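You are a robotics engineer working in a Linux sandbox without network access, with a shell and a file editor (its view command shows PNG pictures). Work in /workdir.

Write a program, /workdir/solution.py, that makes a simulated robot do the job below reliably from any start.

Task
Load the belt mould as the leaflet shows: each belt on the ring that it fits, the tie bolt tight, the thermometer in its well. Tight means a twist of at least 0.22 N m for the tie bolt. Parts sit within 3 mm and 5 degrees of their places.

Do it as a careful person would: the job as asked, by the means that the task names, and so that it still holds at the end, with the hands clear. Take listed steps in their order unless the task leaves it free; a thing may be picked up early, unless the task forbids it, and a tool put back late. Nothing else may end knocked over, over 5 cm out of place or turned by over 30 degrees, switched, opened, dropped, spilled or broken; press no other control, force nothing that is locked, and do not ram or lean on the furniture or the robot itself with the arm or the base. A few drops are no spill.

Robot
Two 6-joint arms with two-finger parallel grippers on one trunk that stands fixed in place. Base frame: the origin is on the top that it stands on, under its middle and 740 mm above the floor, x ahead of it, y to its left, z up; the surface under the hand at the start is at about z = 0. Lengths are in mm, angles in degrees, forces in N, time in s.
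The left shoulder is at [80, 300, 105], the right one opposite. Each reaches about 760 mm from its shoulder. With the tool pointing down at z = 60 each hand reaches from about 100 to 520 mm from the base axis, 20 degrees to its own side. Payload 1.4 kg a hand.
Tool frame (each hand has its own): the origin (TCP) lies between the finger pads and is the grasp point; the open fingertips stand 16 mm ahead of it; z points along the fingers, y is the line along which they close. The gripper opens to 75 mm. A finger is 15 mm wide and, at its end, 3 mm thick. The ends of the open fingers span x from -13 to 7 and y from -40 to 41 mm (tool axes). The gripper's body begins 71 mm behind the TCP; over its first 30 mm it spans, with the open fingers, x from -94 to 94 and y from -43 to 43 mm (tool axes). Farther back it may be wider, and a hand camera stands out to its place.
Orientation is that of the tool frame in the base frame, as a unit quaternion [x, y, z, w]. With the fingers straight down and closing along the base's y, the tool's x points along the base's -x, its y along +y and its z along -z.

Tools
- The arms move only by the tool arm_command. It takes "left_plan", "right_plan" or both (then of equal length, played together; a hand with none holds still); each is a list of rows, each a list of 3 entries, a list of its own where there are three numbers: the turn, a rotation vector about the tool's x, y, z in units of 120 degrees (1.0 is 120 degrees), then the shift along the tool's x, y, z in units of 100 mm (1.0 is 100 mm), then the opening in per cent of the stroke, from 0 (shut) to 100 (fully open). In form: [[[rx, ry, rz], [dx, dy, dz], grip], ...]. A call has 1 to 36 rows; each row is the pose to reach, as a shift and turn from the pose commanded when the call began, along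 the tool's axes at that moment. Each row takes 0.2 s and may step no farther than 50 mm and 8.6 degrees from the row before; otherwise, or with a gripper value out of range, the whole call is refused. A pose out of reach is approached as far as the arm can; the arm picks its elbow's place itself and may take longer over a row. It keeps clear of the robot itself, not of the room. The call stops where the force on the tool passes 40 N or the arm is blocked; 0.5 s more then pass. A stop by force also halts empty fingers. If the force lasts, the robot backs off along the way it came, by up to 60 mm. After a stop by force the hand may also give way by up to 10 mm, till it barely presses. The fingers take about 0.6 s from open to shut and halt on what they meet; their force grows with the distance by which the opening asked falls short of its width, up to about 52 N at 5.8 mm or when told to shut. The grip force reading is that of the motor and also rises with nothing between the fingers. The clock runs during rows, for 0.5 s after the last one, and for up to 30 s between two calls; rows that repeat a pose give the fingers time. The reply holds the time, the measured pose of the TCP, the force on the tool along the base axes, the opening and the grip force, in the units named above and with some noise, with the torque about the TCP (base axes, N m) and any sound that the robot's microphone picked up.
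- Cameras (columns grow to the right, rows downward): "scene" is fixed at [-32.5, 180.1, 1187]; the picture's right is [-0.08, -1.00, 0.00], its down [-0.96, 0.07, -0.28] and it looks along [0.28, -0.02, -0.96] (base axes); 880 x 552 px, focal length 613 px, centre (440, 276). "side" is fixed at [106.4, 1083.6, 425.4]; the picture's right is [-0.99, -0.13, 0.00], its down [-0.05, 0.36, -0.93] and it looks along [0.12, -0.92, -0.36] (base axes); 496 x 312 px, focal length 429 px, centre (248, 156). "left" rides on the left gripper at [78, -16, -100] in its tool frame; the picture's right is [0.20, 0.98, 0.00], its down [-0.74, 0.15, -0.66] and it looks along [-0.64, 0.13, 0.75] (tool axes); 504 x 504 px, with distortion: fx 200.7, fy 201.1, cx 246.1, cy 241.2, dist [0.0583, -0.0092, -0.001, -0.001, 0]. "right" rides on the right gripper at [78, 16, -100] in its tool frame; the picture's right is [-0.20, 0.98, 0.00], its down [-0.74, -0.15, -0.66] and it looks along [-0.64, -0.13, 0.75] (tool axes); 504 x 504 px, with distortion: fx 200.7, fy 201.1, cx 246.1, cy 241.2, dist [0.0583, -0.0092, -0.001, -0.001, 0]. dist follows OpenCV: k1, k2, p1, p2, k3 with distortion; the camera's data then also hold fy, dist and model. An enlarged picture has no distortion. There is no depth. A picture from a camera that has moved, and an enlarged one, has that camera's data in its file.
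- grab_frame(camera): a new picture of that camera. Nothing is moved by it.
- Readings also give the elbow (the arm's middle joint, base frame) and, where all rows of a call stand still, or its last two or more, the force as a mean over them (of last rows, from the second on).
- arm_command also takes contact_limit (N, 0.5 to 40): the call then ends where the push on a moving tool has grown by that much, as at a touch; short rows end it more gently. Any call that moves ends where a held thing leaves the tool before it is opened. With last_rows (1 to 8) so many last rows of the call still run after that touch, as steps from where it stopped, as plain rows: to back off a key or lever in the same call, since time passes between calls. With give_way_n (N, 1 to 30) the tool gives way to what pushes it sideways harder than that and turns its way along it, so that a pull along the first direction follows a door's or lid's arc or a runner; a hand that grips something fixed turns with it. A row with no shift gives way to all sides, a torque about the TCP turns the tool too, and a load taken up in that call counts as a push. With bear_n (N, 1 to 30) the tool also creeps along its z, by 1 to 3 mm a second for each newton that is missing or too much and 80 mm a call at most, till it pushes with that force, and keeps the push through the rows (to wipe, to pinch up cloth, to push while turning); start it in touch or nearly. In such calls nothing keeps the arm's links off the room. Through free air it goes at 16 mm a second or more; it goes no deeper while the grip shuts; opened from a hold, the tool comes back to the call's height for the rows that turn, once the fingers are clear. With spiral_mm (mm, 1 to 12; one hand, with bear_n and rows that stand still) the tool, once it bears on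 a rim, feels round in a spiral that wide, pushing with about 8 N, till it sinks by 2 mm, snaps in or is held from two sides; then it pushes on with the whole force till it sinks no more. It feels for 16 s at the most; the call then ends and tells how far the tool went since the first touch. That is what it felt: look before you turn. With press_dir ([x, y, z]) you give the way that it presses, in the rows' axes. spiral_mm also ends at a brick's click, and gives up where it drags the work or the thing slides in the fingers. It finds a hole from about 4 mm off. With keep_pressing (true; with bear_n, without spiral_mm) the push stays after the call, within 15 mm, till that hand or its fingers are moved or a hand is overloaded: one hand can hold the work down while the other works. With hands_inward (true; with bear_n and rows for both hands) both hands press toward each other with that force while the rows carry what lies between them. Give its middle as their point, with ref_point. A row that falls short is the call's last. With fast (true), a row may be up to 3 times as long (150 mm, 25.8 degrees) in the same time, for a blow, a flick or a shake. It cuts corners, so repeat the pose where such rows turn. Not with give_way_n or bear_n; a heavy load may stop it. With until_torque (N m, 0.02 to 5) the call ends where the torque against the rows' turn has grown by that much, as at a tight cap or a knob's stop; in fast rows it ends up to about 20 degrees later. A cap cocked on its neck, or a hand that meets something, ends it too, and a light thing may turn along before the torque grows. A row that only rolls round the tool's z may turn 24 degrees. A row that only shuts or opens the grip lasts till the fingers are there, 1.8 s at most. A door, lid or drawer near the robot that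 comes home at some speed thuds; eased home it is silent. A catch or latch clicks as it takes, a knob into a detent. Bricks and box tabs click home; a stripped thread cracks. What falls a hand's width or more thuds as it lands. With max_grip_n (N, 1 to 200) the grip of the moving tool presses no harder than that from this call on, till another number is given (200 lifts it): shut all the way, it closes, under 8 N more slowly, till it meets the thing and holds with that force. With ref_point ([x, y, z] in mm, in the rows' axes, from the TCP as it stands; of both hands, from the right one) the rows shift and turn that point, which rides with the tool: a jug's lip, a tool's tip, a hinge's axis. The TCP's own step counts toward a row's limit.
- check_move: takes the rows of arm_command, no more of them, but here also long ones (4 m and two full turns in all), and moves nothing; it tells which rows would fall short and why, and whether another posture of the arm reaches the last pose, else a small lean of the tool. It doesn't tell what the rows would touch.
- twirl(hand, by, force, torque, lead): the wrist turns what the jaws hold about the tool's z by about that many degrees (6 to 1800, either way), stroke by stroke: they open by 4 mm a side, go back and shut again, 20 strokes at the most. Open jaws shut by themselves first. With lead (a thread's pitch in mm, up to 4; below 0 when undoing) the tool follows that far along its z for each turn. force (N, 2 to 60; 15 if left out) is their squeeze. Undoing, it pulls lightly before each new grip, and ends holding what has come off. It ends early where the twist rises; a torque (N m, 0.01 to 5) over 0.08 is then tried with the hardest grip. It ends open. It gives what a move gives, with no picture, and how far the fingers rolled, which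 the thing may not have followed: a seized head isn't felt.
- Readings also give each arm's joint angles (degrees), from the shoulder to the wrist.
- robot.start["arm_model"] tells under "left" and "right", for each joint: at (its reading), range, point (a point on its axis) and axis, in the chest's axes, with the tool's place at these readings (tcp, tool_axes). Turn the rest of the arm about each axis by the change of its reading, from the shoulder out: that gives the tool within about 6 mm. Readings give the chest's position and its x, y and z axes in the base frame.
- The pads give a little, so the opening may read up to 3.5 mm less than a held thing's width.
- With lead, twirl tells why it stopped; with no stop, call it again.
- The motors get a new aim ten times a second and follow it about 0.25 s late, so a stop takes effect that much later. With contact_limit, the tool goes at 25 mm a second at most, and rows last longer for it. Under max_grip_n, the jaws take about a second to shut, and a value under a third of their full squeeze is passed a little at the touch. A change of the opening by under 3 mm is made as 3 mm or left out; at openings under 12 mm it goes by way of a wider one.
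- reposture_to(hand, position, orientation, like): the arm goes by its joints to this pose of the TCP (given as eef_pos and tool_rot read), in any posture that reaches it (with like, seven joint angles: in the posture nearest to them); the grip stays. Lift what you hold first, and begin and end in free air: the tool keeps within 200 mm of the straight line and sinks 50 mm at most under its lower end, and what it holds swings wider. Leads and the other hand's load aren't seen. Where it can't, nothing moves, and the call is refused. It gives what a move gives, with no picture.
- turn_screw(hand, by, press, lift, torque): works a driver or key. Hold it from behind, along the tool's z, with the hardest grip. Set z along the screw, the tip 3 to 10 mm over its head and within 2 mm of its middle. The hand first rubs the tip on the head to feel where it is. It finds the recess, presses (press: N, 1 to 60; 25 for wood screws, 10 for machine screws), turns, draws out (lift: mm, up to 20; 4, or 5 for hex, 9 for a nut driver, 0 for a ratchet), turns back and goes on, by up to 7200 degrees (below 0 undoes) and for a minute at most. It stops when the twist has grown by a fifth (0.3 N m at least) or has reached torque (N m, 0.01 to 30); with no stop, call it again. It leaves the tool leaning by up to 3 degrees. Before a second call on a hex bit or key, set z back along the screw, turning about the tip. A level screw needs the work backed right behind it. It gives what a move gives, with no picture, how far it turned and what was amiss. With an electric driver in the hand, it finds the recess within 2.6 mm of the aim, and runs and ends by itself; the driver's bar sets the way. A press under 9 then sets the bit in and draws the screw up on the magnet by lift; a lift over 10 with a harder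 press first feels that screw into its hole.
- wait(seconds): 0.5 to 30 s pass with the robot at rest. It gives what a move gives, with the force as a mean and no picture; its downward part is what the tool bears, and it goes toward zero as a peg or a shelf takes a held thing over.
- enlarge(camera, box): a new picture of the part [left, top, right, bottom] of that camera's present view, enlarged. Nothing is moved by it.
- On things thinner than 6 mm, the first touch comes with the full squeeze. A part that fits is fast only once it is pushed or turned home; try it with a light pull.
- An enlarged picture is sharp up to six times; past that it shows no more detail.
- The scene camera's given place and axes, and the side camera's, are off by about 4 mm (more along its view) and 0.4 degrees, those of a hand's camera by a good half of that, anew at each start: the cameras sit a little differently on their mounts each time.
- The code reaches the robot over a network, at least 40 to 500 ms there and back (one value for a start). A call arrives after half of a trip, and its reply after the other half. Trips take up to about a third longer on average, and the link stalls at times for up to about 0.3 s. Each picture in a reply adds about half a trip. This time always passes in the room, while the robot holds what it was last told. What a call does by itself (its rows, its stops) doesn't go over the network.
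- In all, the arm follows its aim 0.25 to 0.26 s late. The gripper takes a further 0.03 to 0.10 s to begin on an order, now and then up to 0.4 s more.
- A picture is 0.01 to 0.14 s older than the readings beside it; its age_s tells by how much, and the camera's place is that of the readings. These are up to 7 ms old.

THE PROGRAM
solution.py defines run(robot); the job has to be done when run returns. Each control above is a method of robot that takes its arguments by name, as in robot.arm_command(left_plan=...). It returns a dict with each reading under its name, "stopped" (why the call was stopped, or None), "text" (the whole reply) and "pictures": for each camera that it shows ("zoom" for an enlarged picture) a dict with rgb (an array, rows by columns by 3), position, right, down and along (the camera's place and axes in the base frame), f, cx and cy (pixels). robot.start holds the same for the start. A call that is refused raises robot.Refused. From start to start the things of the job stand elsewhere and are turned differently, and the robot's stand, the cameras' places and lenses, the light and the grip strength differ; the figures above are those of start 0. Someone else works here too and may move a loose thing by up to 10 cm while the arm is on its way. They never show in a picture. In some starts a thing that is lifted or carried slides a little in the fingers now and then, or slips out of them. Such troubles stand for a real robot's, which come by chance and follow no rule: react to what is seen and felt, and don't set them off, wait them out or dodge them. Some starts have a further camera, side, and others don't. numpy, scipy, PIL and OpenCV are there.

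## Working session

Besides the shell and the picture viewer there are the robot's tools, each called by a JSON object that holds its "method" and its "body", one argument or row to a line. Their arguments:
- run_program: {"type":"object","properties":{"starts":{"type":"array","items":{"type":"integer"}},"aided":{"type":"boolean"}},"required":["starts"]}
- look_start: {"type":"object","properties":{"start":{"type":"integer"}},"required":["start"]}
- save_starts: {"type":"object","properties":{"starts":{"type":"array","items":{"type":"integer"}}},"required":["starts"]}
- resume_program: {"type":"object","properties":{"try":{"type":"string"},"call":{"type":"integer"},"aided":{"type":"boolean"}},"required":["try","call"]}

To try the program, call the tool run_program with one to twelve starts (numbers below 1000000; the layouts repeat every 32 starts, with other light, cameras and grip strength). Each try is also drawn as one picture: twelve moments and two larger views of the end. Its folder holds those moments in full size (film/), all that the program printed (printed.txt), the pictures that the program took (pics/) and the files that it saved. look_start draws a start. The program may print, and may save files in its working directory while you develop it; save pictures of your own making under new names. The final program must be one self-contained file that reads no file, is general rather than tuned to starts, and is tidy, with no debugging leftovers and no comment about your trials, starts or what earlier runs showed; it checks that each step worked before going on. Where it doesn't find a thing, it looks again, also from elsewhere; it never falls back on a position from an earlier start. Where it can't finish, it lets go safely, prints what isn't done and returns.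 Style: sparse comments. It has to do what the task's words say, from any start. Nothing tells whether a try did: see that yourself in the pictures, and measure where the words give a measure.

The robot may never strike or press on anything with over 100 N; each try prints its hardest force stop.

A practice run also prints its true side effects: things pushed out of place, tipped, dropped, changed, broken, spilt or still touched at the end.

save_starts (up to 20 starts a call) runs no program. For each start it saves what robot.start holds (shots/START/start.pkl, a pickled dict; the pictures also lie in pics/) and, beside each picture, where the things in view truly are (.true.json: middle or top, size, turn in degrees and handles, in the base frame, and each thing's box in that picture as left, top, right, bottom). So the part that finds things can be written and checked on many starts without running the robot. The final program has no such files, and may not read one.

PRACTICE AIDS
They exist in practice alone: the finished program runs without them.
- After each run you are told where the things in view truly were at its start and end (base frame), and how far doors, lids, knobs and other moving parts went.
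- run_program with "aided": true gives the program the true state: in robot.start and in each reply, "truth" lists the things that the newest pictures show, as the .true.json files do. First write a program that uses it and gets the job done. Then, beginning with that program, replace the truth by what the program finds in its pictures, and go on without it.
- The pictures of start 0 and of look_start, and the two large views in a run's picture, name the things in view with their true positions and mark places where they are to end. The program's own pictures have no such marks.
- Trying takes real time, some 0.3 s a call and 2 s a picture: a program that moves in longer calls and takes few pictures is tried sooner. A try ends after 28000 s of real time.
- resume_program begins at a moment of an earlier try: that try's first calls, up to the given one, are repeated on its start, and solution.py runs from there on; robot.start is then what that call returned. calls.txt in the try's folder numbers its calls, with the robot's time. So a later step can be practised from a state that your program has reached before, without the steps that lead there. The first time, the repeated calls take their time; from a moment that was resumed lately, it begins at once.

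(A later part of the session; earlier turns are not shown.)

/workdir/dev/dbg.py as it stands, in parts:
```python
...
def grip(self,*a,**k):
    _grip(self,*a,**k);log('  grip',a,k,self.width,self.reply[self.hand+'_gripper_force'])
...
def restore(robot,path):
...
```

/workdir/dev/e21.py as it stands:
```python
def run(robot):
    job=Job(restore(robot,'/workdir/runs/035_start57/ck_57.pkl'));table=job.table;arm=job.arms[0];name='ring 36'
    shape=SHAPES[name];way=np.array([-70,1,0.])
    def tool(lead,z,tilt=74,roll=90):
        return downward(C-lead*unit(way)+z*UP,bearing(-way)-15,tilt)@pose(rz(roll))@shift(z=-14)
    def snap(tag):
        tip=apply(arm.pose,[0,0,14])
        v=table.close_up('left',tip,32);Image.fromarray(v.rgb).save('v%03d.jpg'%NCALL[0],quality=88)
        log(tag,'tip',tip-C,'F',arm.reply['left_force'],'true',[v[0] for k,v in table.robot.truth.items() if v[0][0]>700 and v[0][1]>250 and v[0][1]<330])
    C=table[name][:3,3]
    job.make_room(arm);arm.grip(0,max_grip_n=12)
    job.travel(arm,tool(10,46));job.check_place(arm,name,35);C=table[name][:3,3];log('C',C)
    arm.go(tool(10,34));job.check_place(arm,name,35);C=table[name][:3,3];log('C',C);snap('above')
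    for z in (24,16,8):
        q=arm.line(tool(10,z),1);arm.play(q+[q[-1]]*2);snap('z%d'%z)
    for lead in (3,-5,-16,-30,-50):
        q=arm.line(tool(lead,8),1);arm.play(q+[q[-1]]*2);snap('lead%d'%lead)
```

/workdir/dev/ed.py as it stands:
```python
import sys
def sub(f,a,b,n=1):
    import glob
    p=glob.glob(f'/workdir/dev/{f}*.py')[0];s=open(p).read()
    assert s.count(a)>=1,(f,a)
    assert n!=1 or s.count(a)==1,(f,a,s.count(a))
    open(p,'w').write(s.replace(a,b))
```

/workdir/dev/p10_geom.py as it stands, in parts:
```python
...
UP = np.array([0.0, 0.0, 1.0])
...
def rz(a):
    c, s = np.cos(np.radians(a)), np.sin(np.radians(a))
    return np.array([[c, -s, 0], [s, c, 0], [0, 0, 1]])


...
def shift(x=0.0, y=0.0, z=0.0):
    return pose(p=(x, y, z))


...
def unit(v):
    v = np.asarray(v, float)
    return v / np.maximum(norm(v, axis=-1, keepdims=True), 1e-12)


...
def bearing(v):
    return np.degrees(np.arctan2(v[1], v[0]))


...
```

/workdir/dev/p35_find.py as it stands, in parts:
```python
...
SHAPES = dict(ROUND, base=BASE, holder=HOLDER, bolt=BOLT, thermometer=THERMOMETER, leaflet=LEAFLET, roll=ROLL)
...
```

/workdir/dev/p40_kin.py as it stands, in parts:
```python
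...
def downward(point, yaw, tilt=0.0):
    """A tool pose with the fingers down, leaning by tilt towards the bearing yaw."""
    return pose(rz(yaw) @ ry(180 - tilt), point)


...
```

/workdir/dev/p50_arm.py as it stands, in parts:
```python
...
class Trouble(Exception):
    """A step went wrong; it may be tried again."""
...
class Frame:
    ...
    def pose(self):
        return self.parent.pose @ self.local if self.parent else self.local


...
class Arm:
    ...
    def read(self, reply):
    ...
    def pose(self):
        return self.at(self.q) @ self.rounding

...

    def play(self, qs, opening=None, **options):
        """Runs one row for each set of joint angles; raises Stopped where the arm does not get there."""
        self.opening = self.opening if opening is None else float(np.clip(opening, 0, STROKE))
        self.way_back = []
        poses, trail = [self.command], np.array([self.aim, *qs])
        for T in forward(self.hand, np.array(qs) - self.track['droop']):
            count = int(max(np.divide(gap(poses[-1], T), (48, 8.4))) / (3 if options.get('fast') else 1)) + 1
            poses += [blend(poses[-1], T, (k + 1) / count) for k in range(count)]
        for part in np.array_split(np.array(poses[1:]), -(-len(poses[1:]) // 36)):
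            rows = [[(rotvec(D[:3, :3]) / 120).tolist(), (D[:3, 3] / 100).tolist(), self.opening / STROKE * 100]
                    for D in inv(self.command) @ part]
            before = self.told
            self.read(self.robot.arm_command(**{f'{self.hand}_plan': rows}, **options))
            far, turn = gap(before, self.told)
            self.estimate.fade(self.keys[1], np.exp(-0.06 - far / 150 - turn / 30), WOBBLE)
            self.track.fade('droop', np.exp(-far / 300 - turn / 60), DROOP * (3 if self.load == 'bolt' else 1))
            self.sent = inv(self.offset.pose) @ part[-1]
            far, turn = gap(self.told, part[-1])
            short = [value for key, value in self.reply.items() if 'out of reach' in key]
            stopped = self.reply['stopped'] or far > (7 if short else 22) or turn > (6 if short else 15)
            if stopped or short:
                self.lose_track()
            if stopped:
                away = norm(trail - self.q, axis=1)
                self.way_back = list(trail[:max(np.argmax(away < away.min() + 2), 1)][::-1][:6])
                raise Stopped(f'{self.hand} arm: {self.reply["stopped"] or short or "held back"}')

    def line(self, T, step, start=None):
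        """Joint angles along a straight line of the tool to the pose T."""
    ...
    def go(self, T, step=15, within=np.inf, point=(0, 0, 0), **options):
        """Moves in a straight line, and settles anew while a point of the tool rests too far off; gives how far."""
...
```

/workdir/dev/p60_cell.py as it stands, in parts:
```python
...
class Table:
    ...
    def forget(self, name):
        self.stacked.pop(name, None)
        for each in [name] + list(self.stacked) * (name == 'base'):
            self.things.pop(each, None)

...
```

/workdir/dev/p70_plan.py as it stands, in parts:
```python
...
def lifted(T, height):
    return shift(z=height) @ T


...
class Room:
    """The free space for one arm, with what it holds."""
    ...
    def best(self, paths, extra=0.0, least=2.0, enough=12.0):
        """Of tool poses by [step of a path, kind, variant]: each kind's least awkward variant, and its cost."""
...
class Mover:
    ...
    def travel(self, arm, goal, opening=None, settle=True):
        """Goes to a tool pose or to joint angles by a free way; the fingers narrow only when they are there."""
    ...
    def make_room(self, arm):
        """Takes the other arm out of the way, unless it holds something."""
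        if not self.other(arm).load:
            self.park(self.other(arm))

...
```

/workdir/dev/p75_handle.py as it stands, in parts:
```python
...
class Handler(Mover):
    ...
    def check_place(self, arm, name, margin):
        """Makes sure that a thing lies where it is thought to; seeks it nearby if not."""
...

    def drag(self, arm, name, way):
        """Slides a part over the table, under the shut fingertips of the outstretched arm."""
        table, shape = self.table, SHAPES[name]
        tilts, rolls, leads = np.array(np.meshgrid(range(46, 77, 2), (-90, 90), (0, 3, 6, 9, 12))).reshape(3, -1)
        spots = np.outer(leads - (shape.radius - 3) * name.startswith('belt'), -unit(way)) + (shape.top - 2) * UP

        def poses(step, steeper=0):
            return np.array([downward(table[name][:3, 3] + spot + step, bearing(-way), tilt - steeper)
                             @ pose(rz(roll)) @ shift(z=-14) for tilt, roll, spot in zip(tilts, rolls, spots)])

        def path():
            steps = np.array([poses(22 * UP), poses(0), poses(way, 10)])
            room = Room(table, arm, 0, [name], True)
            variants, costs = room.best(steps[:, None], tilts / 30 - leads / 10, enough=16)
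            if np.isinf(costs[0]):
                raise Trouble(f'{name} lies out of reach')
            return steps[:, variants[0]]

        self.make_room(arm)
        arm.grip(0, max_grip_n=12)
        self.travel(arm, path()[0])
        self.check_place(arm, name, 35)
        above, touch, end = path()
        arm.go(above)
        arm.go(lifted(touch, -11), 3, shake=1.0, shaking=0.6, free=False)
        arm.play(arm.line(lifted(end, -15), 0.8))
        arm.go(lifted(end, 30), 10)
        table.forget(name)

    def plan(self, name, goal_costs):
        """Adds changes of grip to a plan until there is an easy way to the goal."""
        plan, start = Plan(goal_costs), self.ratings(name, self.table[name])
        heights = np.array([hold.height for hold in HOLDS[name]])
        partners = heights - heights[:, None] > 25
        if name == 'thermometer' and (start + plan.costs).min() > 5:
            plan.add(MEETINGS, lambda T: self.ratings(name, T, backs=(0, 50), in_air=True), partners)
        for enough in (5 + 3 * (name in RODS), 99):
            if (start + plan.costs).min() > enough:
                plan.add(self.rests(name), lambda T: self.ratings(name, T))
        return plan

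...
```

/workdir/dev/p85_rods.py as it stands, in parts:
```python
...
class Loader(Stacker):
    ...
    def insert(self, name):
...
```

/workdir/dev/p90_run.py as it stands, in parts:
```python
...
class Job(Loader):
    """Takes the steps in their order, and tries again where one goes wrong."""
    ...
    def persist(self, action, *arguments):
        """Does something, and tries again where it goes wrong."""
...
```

{"method": "resume_program", "body": {
  "try": "035_start57",
  "call": 57,
  "aided": true
}}

```text
start 57: the program ran to its end; ended at 233 s after 23 calls; force stops 0; side effects: none; picture: runs/037_start57/film.png
truly, at the start (base frame, mm): largest mould ring middle [348.0, 377.0, 13.0], turned -59.0 degrees; uncured belt middle [252.0, 161.0, 6.0], turned -156.0 degrees; large mould ring middle [615.0, 499.0, 13.0], turned 122.0 degrees; uncured belt middle [379.0, -279.0, 6.0], turned 120.0 degrees; medium mould ring middle [508.0, 323.0, 13.0], turned -64.0 degrees; uncured belt middle [473.0, -210.0, 6.0], turned 79.0 degrees; small mould ring middle [518.0, 149.0, 13.0], turned -176.0 degrees; uncured belt middle [121.0, -1.0, 6.0], turned -30.0 degrees; smallest mould ring middle [823.0, 298.0, 13.0], turned 26.0 degrees; uncured belt middle [188.0, -31.0, 6.0], turned -143.0 degrees; mould cover middle [698.0, 274.0, 10.0], turned 136.0 degrees; thrust collar middle [609.0, 170.0, 8.0], turned -61.0 degrees; dial thermometer middle [288.0, -18.0, 34.0], turned 114.0 degrees; tie bolt middle [371.0, -238.0, 12.0], turned 97.0 degrees; mould base middle [428.0, 209.0, 24.0], turned -135.0 degrees; bolt holder middle [301.0, -131.0, 45.0], turned -135.0 degrees
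truly, at the end (base frame, mm): largest mould ring middle [348.0, 377.0, 13.0], turned -59.0 degrees; uncured belt middle [252.0, 161.0, 6.0], turned -156.0 degrees; large mould ring middle [615.0, 499.0, 13.0], turned 122.0 degrees; uncured belt middle [379.0, -279.0, 6.0], turned 120.0 degrees; medium mould ring middle [508.0, 323.0, 13.0], turned -64.0 degrees; uncured belt middle [473.0, -210.0, 6.0], turned 79.0 degrees; small mould ring middle [518.0, 149.0, 13.0], turned -176.0 degrees; uncured belt middle [121.0, -1.0, 6.0], turned -30.0 degrees; smallest mould ring middle [804.0, 298.0, 13.0], turned 25.0 degrees; uncured belt middle [188.0, -31.0, 6.0], turned -143.0 degrees; mould cover middle [280.0, 60.0, 10.0], turned 86.0 degrees; thrust collar middle [609.0, 170.0, 8.0], turned -61.0 degrees; dial thermometer middle [288.0, -18.0, 34.0], turned 114.0 degrees; tie bolt middle [371.0, -238.0, 12.0], turned 97.0 degrees; medium box of flat belts middle [1071.0, 343.0, 50.0], turned -132.0 degrees; leaflet middle [684.0, -18.0, 133.0], turned -133.0 degrees
```

```bash
cd /workdir; ./lg 037 'see .* OK' | head -50; ./vv 037 330 5 60-99
```

```text
c58 grip (0,) {'max_grip_n': 12} 0.0 42.4
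c60 settle left 1 err [0.7 0.1 1.4] 0.1 q [-0 82 27 -2 -13 92.] F [-4.0, 0.7, 0.6] w 0.0 dr [0 -0 -0 0 0 -0.]
c61 C [829.7 289.7 0.]
c62 settle left 1 err [-1.2 1 -5.1] 0.4 q [-0 84 28 -3 -14 92.] F [-2.3, -0.2, 0.4] w 0.0 dr [0 0 0 -0.1 -0.1 -0.]
c63 C [829.8 289.7 0.]
c64 above tip [8.5 -0.1 28.7] F [-2.3, -0.2, 0.4] true [array([823., 298., 13.])]
c66 z24 tip [9.8 -0.6 31.3] F [-3.3, -0.3, 0.8] true [array([823., 298., 13.])]
c68 z16 tip [10.7 -0.7 29.2] F [-1.1, 0.2, 1.2] true [array([823., 298., 13.])]
c70 z8 tip [11.7 -0.4 26.9] F [-2.6, 0.1, 1.7] true [array([824., 298., 13.])]
c72 lead3 tip [7.7 -1 27.] F [5.9, -0.2, 0.3] true [array([822., 298., 13.])]
c73 TRUE smallest mould 0 [822 298 13.] -> [817 298 13.] tilt 0
c74 lead-5 tip [0.8 -0.1 27.2] F [7.3, 0.0, -0.7] true [array([817., 298., 13.])]
c75 TRUE smallest mould 0 [817 298 13.] -> [808 298 13.] tilt 0
c76 lead-16 tip [-9.8 -0.2 27.] F [6.4, -0.3, 0.5] true [array([808., 298., 13.])]
c77 TRUE smallest mould 0 [808 298 13.] -> [804 298 13.] tilt 0
c78 lead-30 tip [-23.8 -0.5 27.] F [5.0, 0.3, -0.2] true [array([804., 298., 13.])]
c80 lead-50 tip [-44.8 0.7 20.9] F [4.6, -0.4, -0.3] true [array([804., 298., 13.])]
```

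View /workdir/m.png

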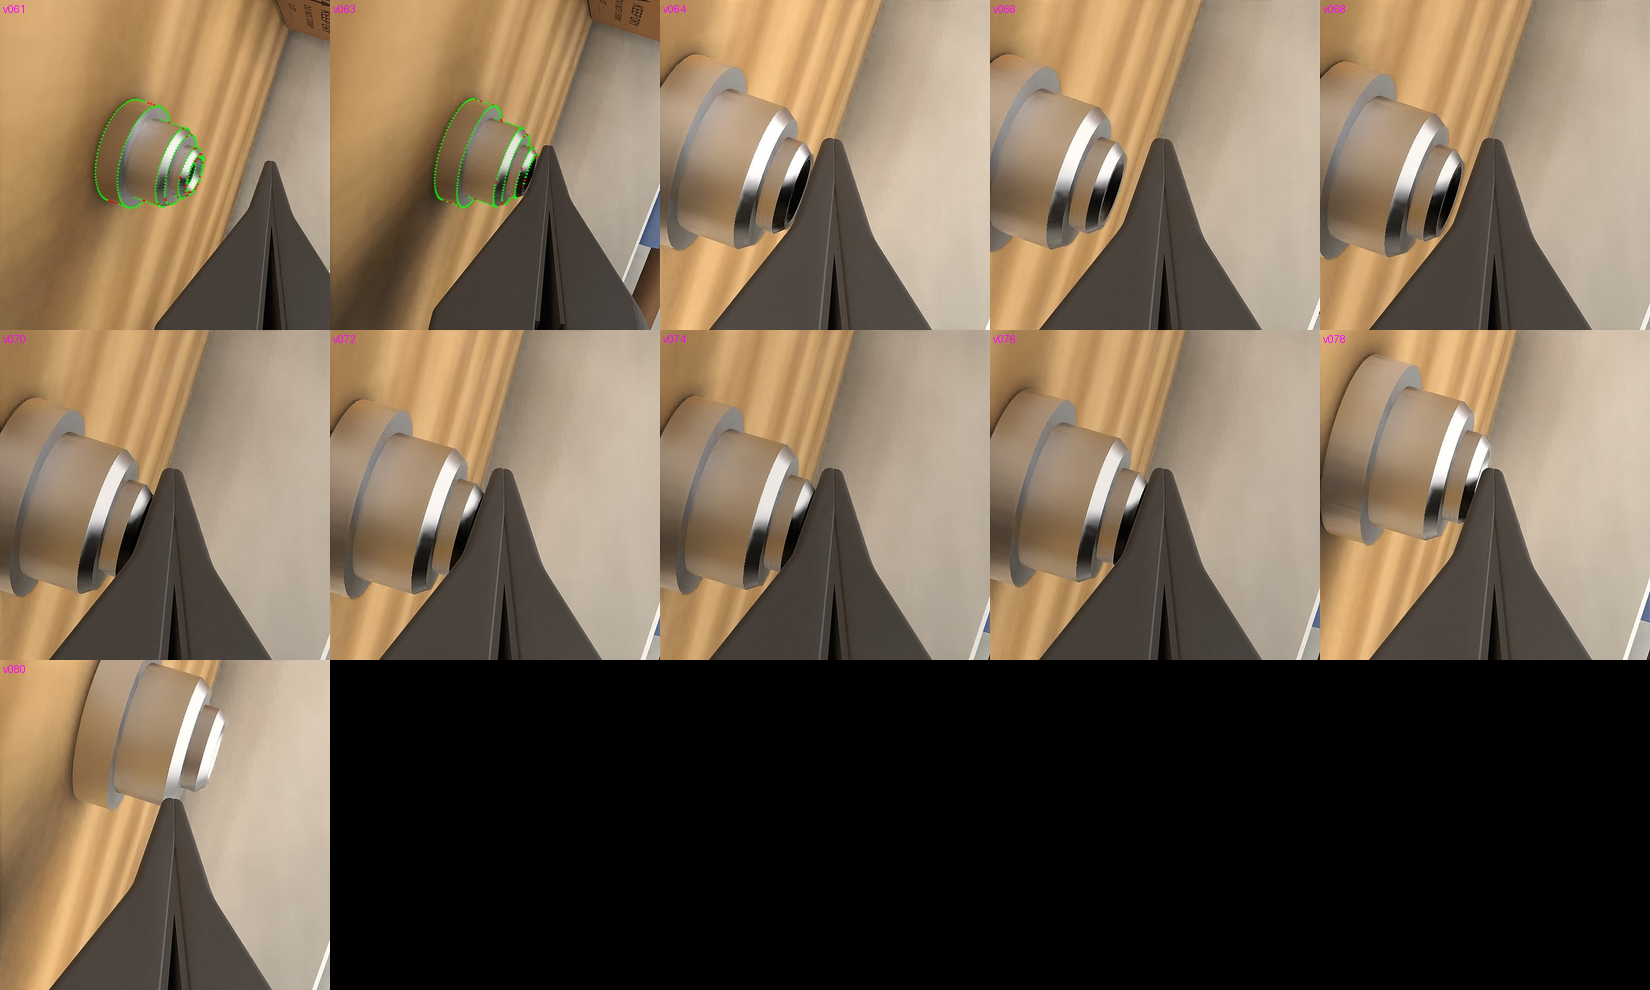

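```bash
cd /workdir; python - <<'E'
s=open('dev/e21.py').read()
s=s[:s.index("    for z in (24")]+'''    for z in (0,-16):
        q=arm.line(tool(9,z),2);arm.play(q+[q[-1]]*2);snap('z%d'%z)
    for lead,tilt in ((0,72),(-10,69),(-25,65),(-40,62),(-60,60),(-85,58),(-110,56)):
        q=arm.line(tool(lead,-16,tilt),2);arm.play(q+[q[-1]]*2);snap('lead%d'%lead)
'''
s=s.replace("v[0][0]>700","v[0][0]>630")
open('dev/e21.py','w').write(s)
E
./mk e21
```

```text
(no output)
```

{"method": "resume_program", "body": {
  "try": "035_start57",
  "call": 57,
  "aided": true
}}

```text
start 57: the program crashed; ended at 207 s after 8 calls; force stops 0; side effects: mould ring is still touched; picture: runs/038_start57/film.png
truly, at the start (base frame, mm): largest mould ring middle [348.0, 377.0, 13.0], turned -59.0 degrees; uncured belt middle [252.0, 161.0, 6.0], turned -156.0 degrees; large mould ring middle [615.0, 499.0, 13.0], turned 122.0 degrees; uncured belt middle [379.0, -279.0, 6.0], turned 120.0 degrees; medium mould ring middle [508.0, 323.0, 13.0], turned -64.0 degrees; uncured belt middle [473.0, -210.0, 6.0], turned 79.0 degrees; small mould ring middle [518.0, 149.0, 13.0], turned -176.0 degrees; uncured belt middle [121.0, -1.0, 6.0], turned -30.0 degrees; smallest mould ring middle [823.0, 298.0, 13.0], turned 26.0 degrees; uncured belt middle [188.0, -31.0, 6.0], turned -143.0 degrees; mould cover middle [698.0, 274.0, 10.0], turned 136.0 degrees; thrust collar middle [609.0, 170.0, 8.0], turned -61.0 degrees; dial thermometer middle [288.0, -18.0, 34.0], turned 114.0 degrees; tie bolt middle [371.0, -238.0, 12.0], turned 97.0 degrees; mould base middle [428.0, 209.0, 24.0], turned -135.0 degrees; bolt holder middle [301.0, -131.0, 45.0], turned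 -135.0 degrees
truly, at the end (base frame, mm): largest mould ring middle [348.0, 377.0, 13.0], turned -59.0 degrees; uncured belt middle [252.0, 161.0, 6.0], turned -156.0 degrees; large mould ring middle [615.0, 499.0, 13.0], turned 122.0 degrees; uncured belt middle [379.0, -279.0, 6.0], turned 120.0 degrees; medium mould ring middle [508.0, 323.0, 13.0], turned -64.0 degrees; uncured belt middle [473.0, -210.0, 6.0], turned 79.0 degrees; small mould ring middle [518.0, 149.0, 13.0], turned -176.0 degrees; uncured belt middle [121.0, -1.0, 6.0], turned -30.0 degrees; smallest mould ring middle [826.0, 299.0, 13.0], turned 26.0 degrees; uncured belt middle [188.0, -31.0, 6.0], turned -143.0 degrees; mould cover middle [280.0, 60.0, 10.0], turned 86.0 degrees; thrust collar middle [609.0, 170.0, 8.0], turned -61.0 degrees; dial thermometer middle [288.0, -18.0, 34.0], turned 114.0 degrees; tie bolt middle [371.0, -238.0, 12.0], turned 97.0 degrees; medium box of flat belts middle [1071.0, 343.0, 50.0], turned -132.0 degrees; leaflet middle [684.0, -18.0, 133.0], turned -133.0 degrees
Traceback (most recent call last):
  File "solution.py", line 2428, in run
    q=arm.line(tool(9,z),2);arm.play(q+[q[-1]]*2);snap('z%d'%z)
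                            ~~~~~~~~^^^^^^^^^^^^^
  File "solution.py", line 1092, in play
    raise Stopped(f'{self.hand} arm: {self.reply["stopped"] or short or "held back"}')
<run_path>.Stopped: left arm: held back
```

```bash
cd /workdir; ./lg 038 'see .* OK|TRUE' | head -50; ./vv 038 280 5 64-99
```

```text
c58 grip (0,) {'max_grip_n': 12} 0.0 42.4
c60 settle left 1 err [0.1 0.7 0.2] 0.1 q [-0 82 28 -2 -13 92.] F [4.4, 0.6, -0.9] w 0.0 dr [0 -0 -0 -0 -0 0.]
c61 C [829.6 289.8 0.]
c62 settle left 1 err [0.3 -0.7 0.8] 0.2 q [-0 84 27 -3 -13 92.] F [-5.3, -0.2, 1.7] w 0.0 dr [0 -0 -0 0 -0 0.1]
c63 C [829.8 289.8 0.]
c64 above tip [10 -2 35.9] F [-5.3, -0.2, 1.7] true [array([824., 299., 13.])]
```

View /workdir/m.png

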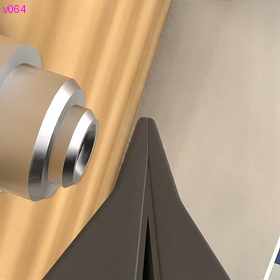

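```bash
cd /workdir; python - <<'E'
import sys;sys.path.insert(0,'dev')
from ed import sub
sub('p50',"def play(self, qs, opening=None, **options):","def play(self, qs, opening=None, behind=22, **options):")
sub('p50',"far > (7 if short else 22)","far > (7 if short else behind)")
s=open('dev/e21.py').read()
s=s.replace("[q[-1]]*2)","[q[-1]]*2,behind=60)").replace("tool(10,34)","tool(10,40)")
open('dev/e21.py','w').write(s)
E
./mk e21
```

```text
(no output)
```

{"method": "resume_program", "body": {
  "try": "035_start57",
  "call": 57,
  "aided": true
}}

```text
start 57: the program ran to its end; ended at 234 s after 25 calls; force stops 0; side effects: none; picture: runs/039_start57/film.png
truly, at the start (base frame, mm): largest mould ring middle [348.0, 377.0, 13.0], turned -59.0 degrees; uncured belt middle [252.0, 161.0, 6.0], turned -156.0 degrees; large mould ring middle [615.0, 499.0, 13.0], turned 122.0 degrees; uncured belt middle [379.0, -279.0, 6.0], turned 120.0 degrees; medium mould ring middle [508.0, 323.0, 13.0], turned -64.0 degrees; uncured belt middle [473.0, -210.0, 6.0], turned 79.0 degrees; small mould ring middle [518.0, 149.0, 13.0], turned -176.0 degrees; uncured belt middle [121.0, -1.0, 6.0], turned -30.0 degrees; smallest mould ring middle [823.0, 298.0, 13.0], turned 26.0 degrees; uncured belt middle [188.0, -31.0, 6.0], turned -143.0 degrees; mould cover middle [698.0, 274.0, 10.0], turned 136.0 degrees; thrust collar middle [609.0, 170.0, 8.0], turned -61.0 degrees; dial thermometer middle [288.0, -18.0, 34.0], turned 114.0 degrees; tie bolt middle [371.0, -238.0, 12.0], turned 97.0 degrees; mould base middle [428.0, 209.0, 24.0], turned -135.0 degrees; bolt holder middle [301.0, -131.0, 45.0], turned -135.0 degrees
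truly, at the end (base frame, mm): largest mould ring middle [348.0, 377.0, 13.0], turned -59.0 degrees; uncured belt middle [252.0, 161.0, 6.0], turned -156.0 degrees; large mould ring middle [615.0, 499.0, 13.0], turned 122.0 degrees; uncured belt middle [379.0, -279.0, 6.0], turned 120.0 degrees; medium mould ring middle [508.0, 323.0, 13.0], turned -64.0 degrees; uncured belt middle [473.0, -210.0, 6.0], turned 79.0 degrees; small mould ring middle [518.0, 149.0, 13.0], turned -176.0 degrees; uncured belt middle [121.0, -1.0, 6.0], turned -30.0 degrees; smallest mould ring middle [781.0, 294.0, 13.0], turned 12.0 degrees; uncured belt middle [188.0, -31.0, 6.0], turned -143.0 degrees; mould cover middle [280.0, 60.0, 10.0], turned 86.0 degrees; thrust collar middle [609.0, 170.0, 8.0], turned -61.0 degrees; dial thermometer middle [288.0, -18.0, 34.0], turned 114.0 degrees; tie bolt middle [371.0, -238.0, 12.0], turned 97.0 degrees; mould base middle [428.0, 209.0, 24.0], turned -135.0 degrees; leaflet middle [684.0, -18.0, 133.0], turned -133.0 degrees
```

```bash
cd /workdir; ./lg 039 'see .* OK|TRUE' | head -50; ./vv 039 280 5 64-99
```

```text
c58 grip (0,) {'max_grip_n': 12} 0.0 42.4
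c60 settle left 1 err [0.7 -0.2 3.5] 0.2 q [-0 82 27 -2 -13 92.] F [0.7, 0.7, 0.4] w 0.0 dr [0 -0.1 -0 0 0 -0.1]
c61 C [829.5 289.8 0.]
c62 settle left 1 err [-0.6 0.5 -5.6] 0.5 q [-0 83 28 -2 -13 92.] F [-4.5, -0.1, 0.8] w 0.0 dr [0 0 0 0.1 0 -0.]
c63 C [829.6 289.7 0.]
c64 above tip [9 0 34.4] F [-4.5, -0.1, 0.8] true [array([823., 298., 13.])]
c66 z0 tip [12.2 -0.5 26.4] F [-3.7, 0.1, 1.5] true [array([826., 298., 13.])]
c68 z-16 tip [15.3 -0.2 26.] F [-2.6, 0.1, 2.6] true [array([829., 298., 13.])]
c70 lead0 tip [8.8 0.7 26.6] F [4.7, -0.1, 1.8] true [array([829., 298., 13.])]
c72 lead-10 tip [2.1 -0 26.2] F [7.3, -0.1, 1.7] true [array([825., 297., 13.])]
c74 lead-25 tip [-11.6 0.7 25.8] F [2.7, 0.3, 1.1] true [array([817., 297., 13.])]
c76 lead-40 tip [-24.3 1.1 26.] F [4.1, 0.4, 1.6] true [array([805., 296., 13.])]
c78 lead-60 tip [-42.7 1 26.4] F [5.6, 0.2, 2.0] true [array([788., 295., 13.])]
c80 lead-85 tip [-73.3 1.3 1.3] F [4.5, -0.2, -0.4] true [array([781., 294., 13.])]
c82 lead-110 tip [-98.3 1.9 1.3] F [5.2, -0.3, 0.1] true [array([781., 294., 13.])]
```

View /workdir/m.png

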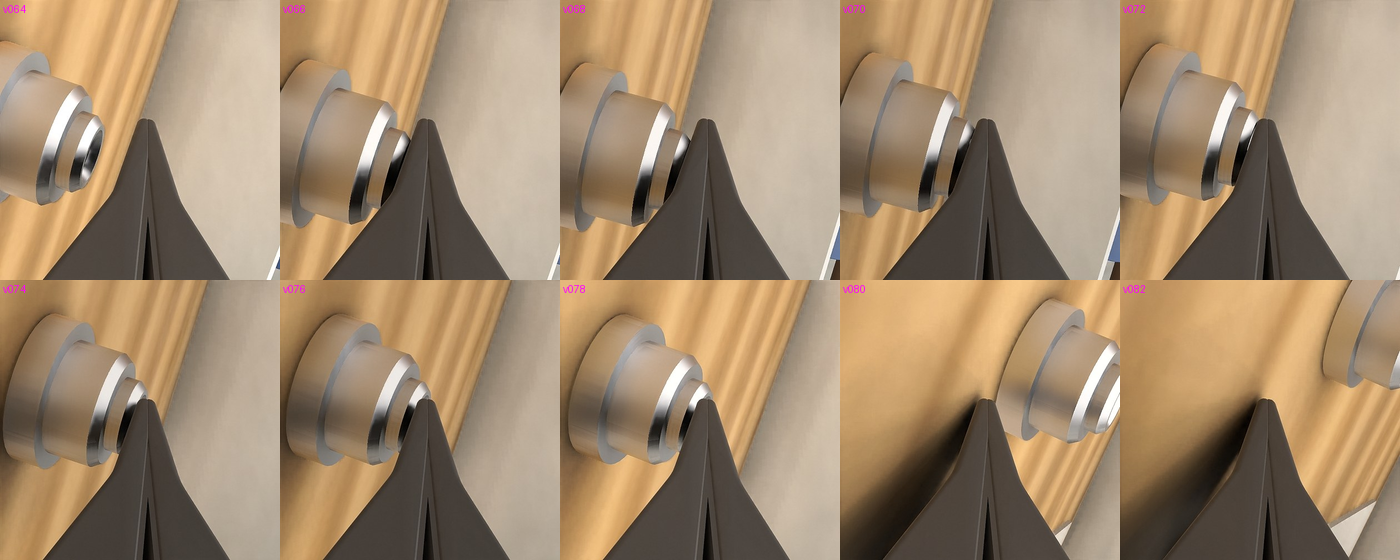

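```bash
cd /workdir; python - <<'E'
s=open('dev/p75_handle.py').read()
a=s.index("    def drag(self");b=s.index("    def plan(self")
s=s[:a]+'''    def drag(self, arm, name, way):
        """Slides a part over the table, under the shut fingertips of the outstretched arm."""
        table, shape = self.table, SHAPES[name]
        tilts, sides, leads = np.array(np.meshgrid(range(46, 77, 2), (-1, 1), (3, 6, 9, 12))).reshape(3, -1)
        spots = np.outer(leads - (shape.radius - 3) * name.startswith('belt'), -unit(way)) + shape.top * UP

        def poses(step, steeper=0):
            return np.array([downward(table[name][:3, 3] + spot + step, bearing(-way) - 14 * side, tilt - steeper)
                             @ pose(rz(90 * side)) @ shift(z=-14) for tilt, side, spot in zip(tilts, sides, spots)])

        def path():
            steps = np.array([poses(22 * UP), poses(0), poses(way, 12)])
            room = Room(table, arm, 0, [name], True)
            variants, costs = room.best(steps[:, None], tilts / 12 - leads / 4, enough=10)
            if np.isinf(costs[0]):
                raise Trouble(f'{name} lies out of reach')
            return steps[:, variants[0]]

        self.make_room(arm)
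        arm.grip(0, max_grip_n=12)
        self.travel(arm, path()[0])
        self.check_place(arm, name, 35)
        above, touch, end = path()
        arm.go(above)
        pressed = shift(*2 * unit(way) - 18 * UP) @ touch
        arm.play(arm.line(pressed, 2) + arm.line(lifted(end, -30), 1.5, pressed), behind=45)
        arm.go(lifted(end, 30), 10)
        table.forget(name)

'''+s[b:]
open('dev/p75_handle.py','w').write(s)
E
cat > dev/e22.py <<'E'
def run(robot):
    job=Job(restore(robot,'/workdir/runs/035_start57/ck_57.pkl'))
    global MOST_TRIES
    MOST_TRIES=2
    job.persist(job.bring_within_reach,'ring 36')
E
./mk e22
```

```text
(no output)
```

{"method": "resume_program", "body": {
  "try": "035_start57",
  "call": 57,
  "aided": true
}}

```text
start 57: the program ran to its end; ended at 324 s after 57 calls; force stops 0; side effects: none; picture: runs/040_start57/film.png
truly, at the start (base frame, mm): largest mould ring middle [348.0, 377.0, 13.0], turned -59.0 degrees; uncured belt middle [252.0, 161.0, 6.0], turned -156.0 degrees; large mould ring middle [615.0, 499.0, 13.0], turned 122.0 degrees; uncured belt middle [379.0, -279.0, 6.0], turned 120.0 degrees; medium mould ring middle [508.0, 323.0, 13.0], turned -64.0 degrees; uncured belt middle [473.0, -210.0, 6.0], turned 79.0 degrees; small mould ring middle [518.0, 149.0, 13.0], turned -176.0 degrees; uncured belt middle [121.0, -1.0, 6.0], turned -30.0 degrees; smallest mould ring middle [823.0, 298.0, 13.0], turned 26.0 degrees; uncured belt middle [188.0, -31.0, 6.0], turned -143.0 degrees; mould cover middle [698.0, 274.0, 10.0], turned 136.0 degrees; thrust collar middle [609.0, 170.0, 8.0], turned -61.0 degrees; dial thermometer middle [288.0, -18.0, 34.0], turned 114.0 degrees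; tie bolt middle [371.0, -238.0, 12.0], turned 97.0 degrees; mould base middle [428.0, 209.0, 24.0], turned -135.0 degrees; bolt holder middle [301.0, -131.0, 45.0], turned -135.0 degrees
truly, at the end (base frame, mm): largest mould ring middle [348.0, 377.0, 13.0], turned -59.0 degrees; uncured belt middle [252.0, 161.0, 6.0], turned -156.0 degrees; large mould ring middle [615.0, 499.0, 13.0], turned 122.0 degrees; uncured belt middle [379.0, -279.0, 6.0], turned 120.0 degrees; medium mould ring middle [508.0, 323.0, 13.0], turned -64.0 degrees; uncured belt middle [473.0, -210.0, 6.0], turned 79.0 degrees; small mould ring middle [518.0, 149.0, 13.0], turned -176.0 degrees; uncured belt middle [121.0, -1.0, 6.0], turned -30.0 degrees; smallest mould ring middle [685.0, 304.0, 13.0], turned 23.0 degrees; uncured belt middle [188.0, -31.0, 6.0], turned -143.0 degrees; mould cover middle [280.0, 60.0, 10.0], turned 86.0 degrees; thrust collar middle [609.0, 170.0, 8.0], turned -61.0 degrees; dial thermometer middle [288.0, -18.0, 34.0], turned 114.0 degrees; tie bolt middle [371.0, -238.0, 12.0], turned 97.0 degrees
```

```bash
cd /workdir; ./lg 040 'see .* OK|look_|checkp|grip' | head -70
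```

```text
c57 >> drag left ring 36 [-70 0.9 -0.]
c60 settle left 1 err [0.9 0.2 2.3] 0.2 q [-1 85 21 2 -12 92.] F [-0.9, 0.7, 0.5] w 0.0 dr [0 -0 -0 0 0 0.]
c62 settle left 1 err [-1.2 -0.1 -5.1] 0.4 q [-1 85 22 1 -12 92.] F [-1.1, -0.1, 0.4] w 0.0 dr [0 0.1 -0.2 0.1 0.2 -0.1]
c63 TRUE smallest mould 0 [823 298 13.] -> [813 298 13.] tilt 0
c64 TRUE smallest mould 0 [813 298 13.] -> [795 298 13.] tilt 0
c65 settle left 7 err [-0.4 0.6 1.3] 0.2 q [-1 57 63 -0 -10 94.] F [3.2, 0.2, 0.7] w 0.0 dr [0 0 -0.1 0 0.2 -0.1]
c76 survey scene 1s [('ring 36', array([801., 291., 13.]))] missing []
c76 >> drag left ring 36 [-70 0.9 -0.]
c79 settle left 1 err [0.5 1.6 5.6] 0.6 q [-1 74 32 14 -10 94.] F [2.1, 0.7, -0.2] w 0.0 dr [0 -0.1 0 -0.1 0.1 -0.1]
c81 settle left 1 err [-0.5 1.4 -3.8] 0.5 q [-1 74 32 14 -10 94.] F [-2.9, 0.6, 0.4] w 0.0 dr [0 -0.1 -0 0 0.1 -0.1]
c82 TRUE smallest mould 0 [795 298 13.] -> [786 298 13.] tilt 0
c83 TRUE smallest mould 0 [786 298 13.] -> [748 300 13.] tilt 0
c84 TRUE smallest mould 0 [748 300 13.] -> [730 301 13.] tilt 0
c84 settle left 7 err [-0 0.9 -5.6] 0.3 q [-1 55 58 19 -8 96.] F [-2.9, -0.5, -0.8] w 0.0 dr [0 0.1 0 -0.1 0.1 -0.1]
c95 survey scene 1s [('ring 36', array([736., 294., 13.]))] missing []
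c95 >> drag left ring 36 [-45.6 0.4 -0.]
c98 settle left 1 err [-0.7 0.7 -1.7] 0.2 q [-1 60 46 30 -8 97.] F [2.3, -0.7, 0.5] w 0.0 dr [0 -0 0.1 -0.1 0 -0.1]
c100 settle left 1 err [-0.8 0.8 -0.1] 0.3 q [-1 60 46 30 -8 97.] F [-8.9, 0.4, -0.5] w 0.0 dr [0 -0 0 0 0 -0.1]
c102 TRUE smallest mould 0 [730 301 13.] -> [706 304 13.] tilt 0
c103 TRUE smallest mould 0 [706 304 13.] -> [685 304 13.] tilt 0
c103 settle left 6 err [-0.4 -0 1.2] 0.1 q [-2 58 40 50 -5 98.] F [-2.7, -0.3, -0.9] w 0.0 dr [0 -0.1 0 0.1 -0 -0.1]
c114 survey scene 1s [('ring 36', array([690., 297., 13.]))] missing []
```

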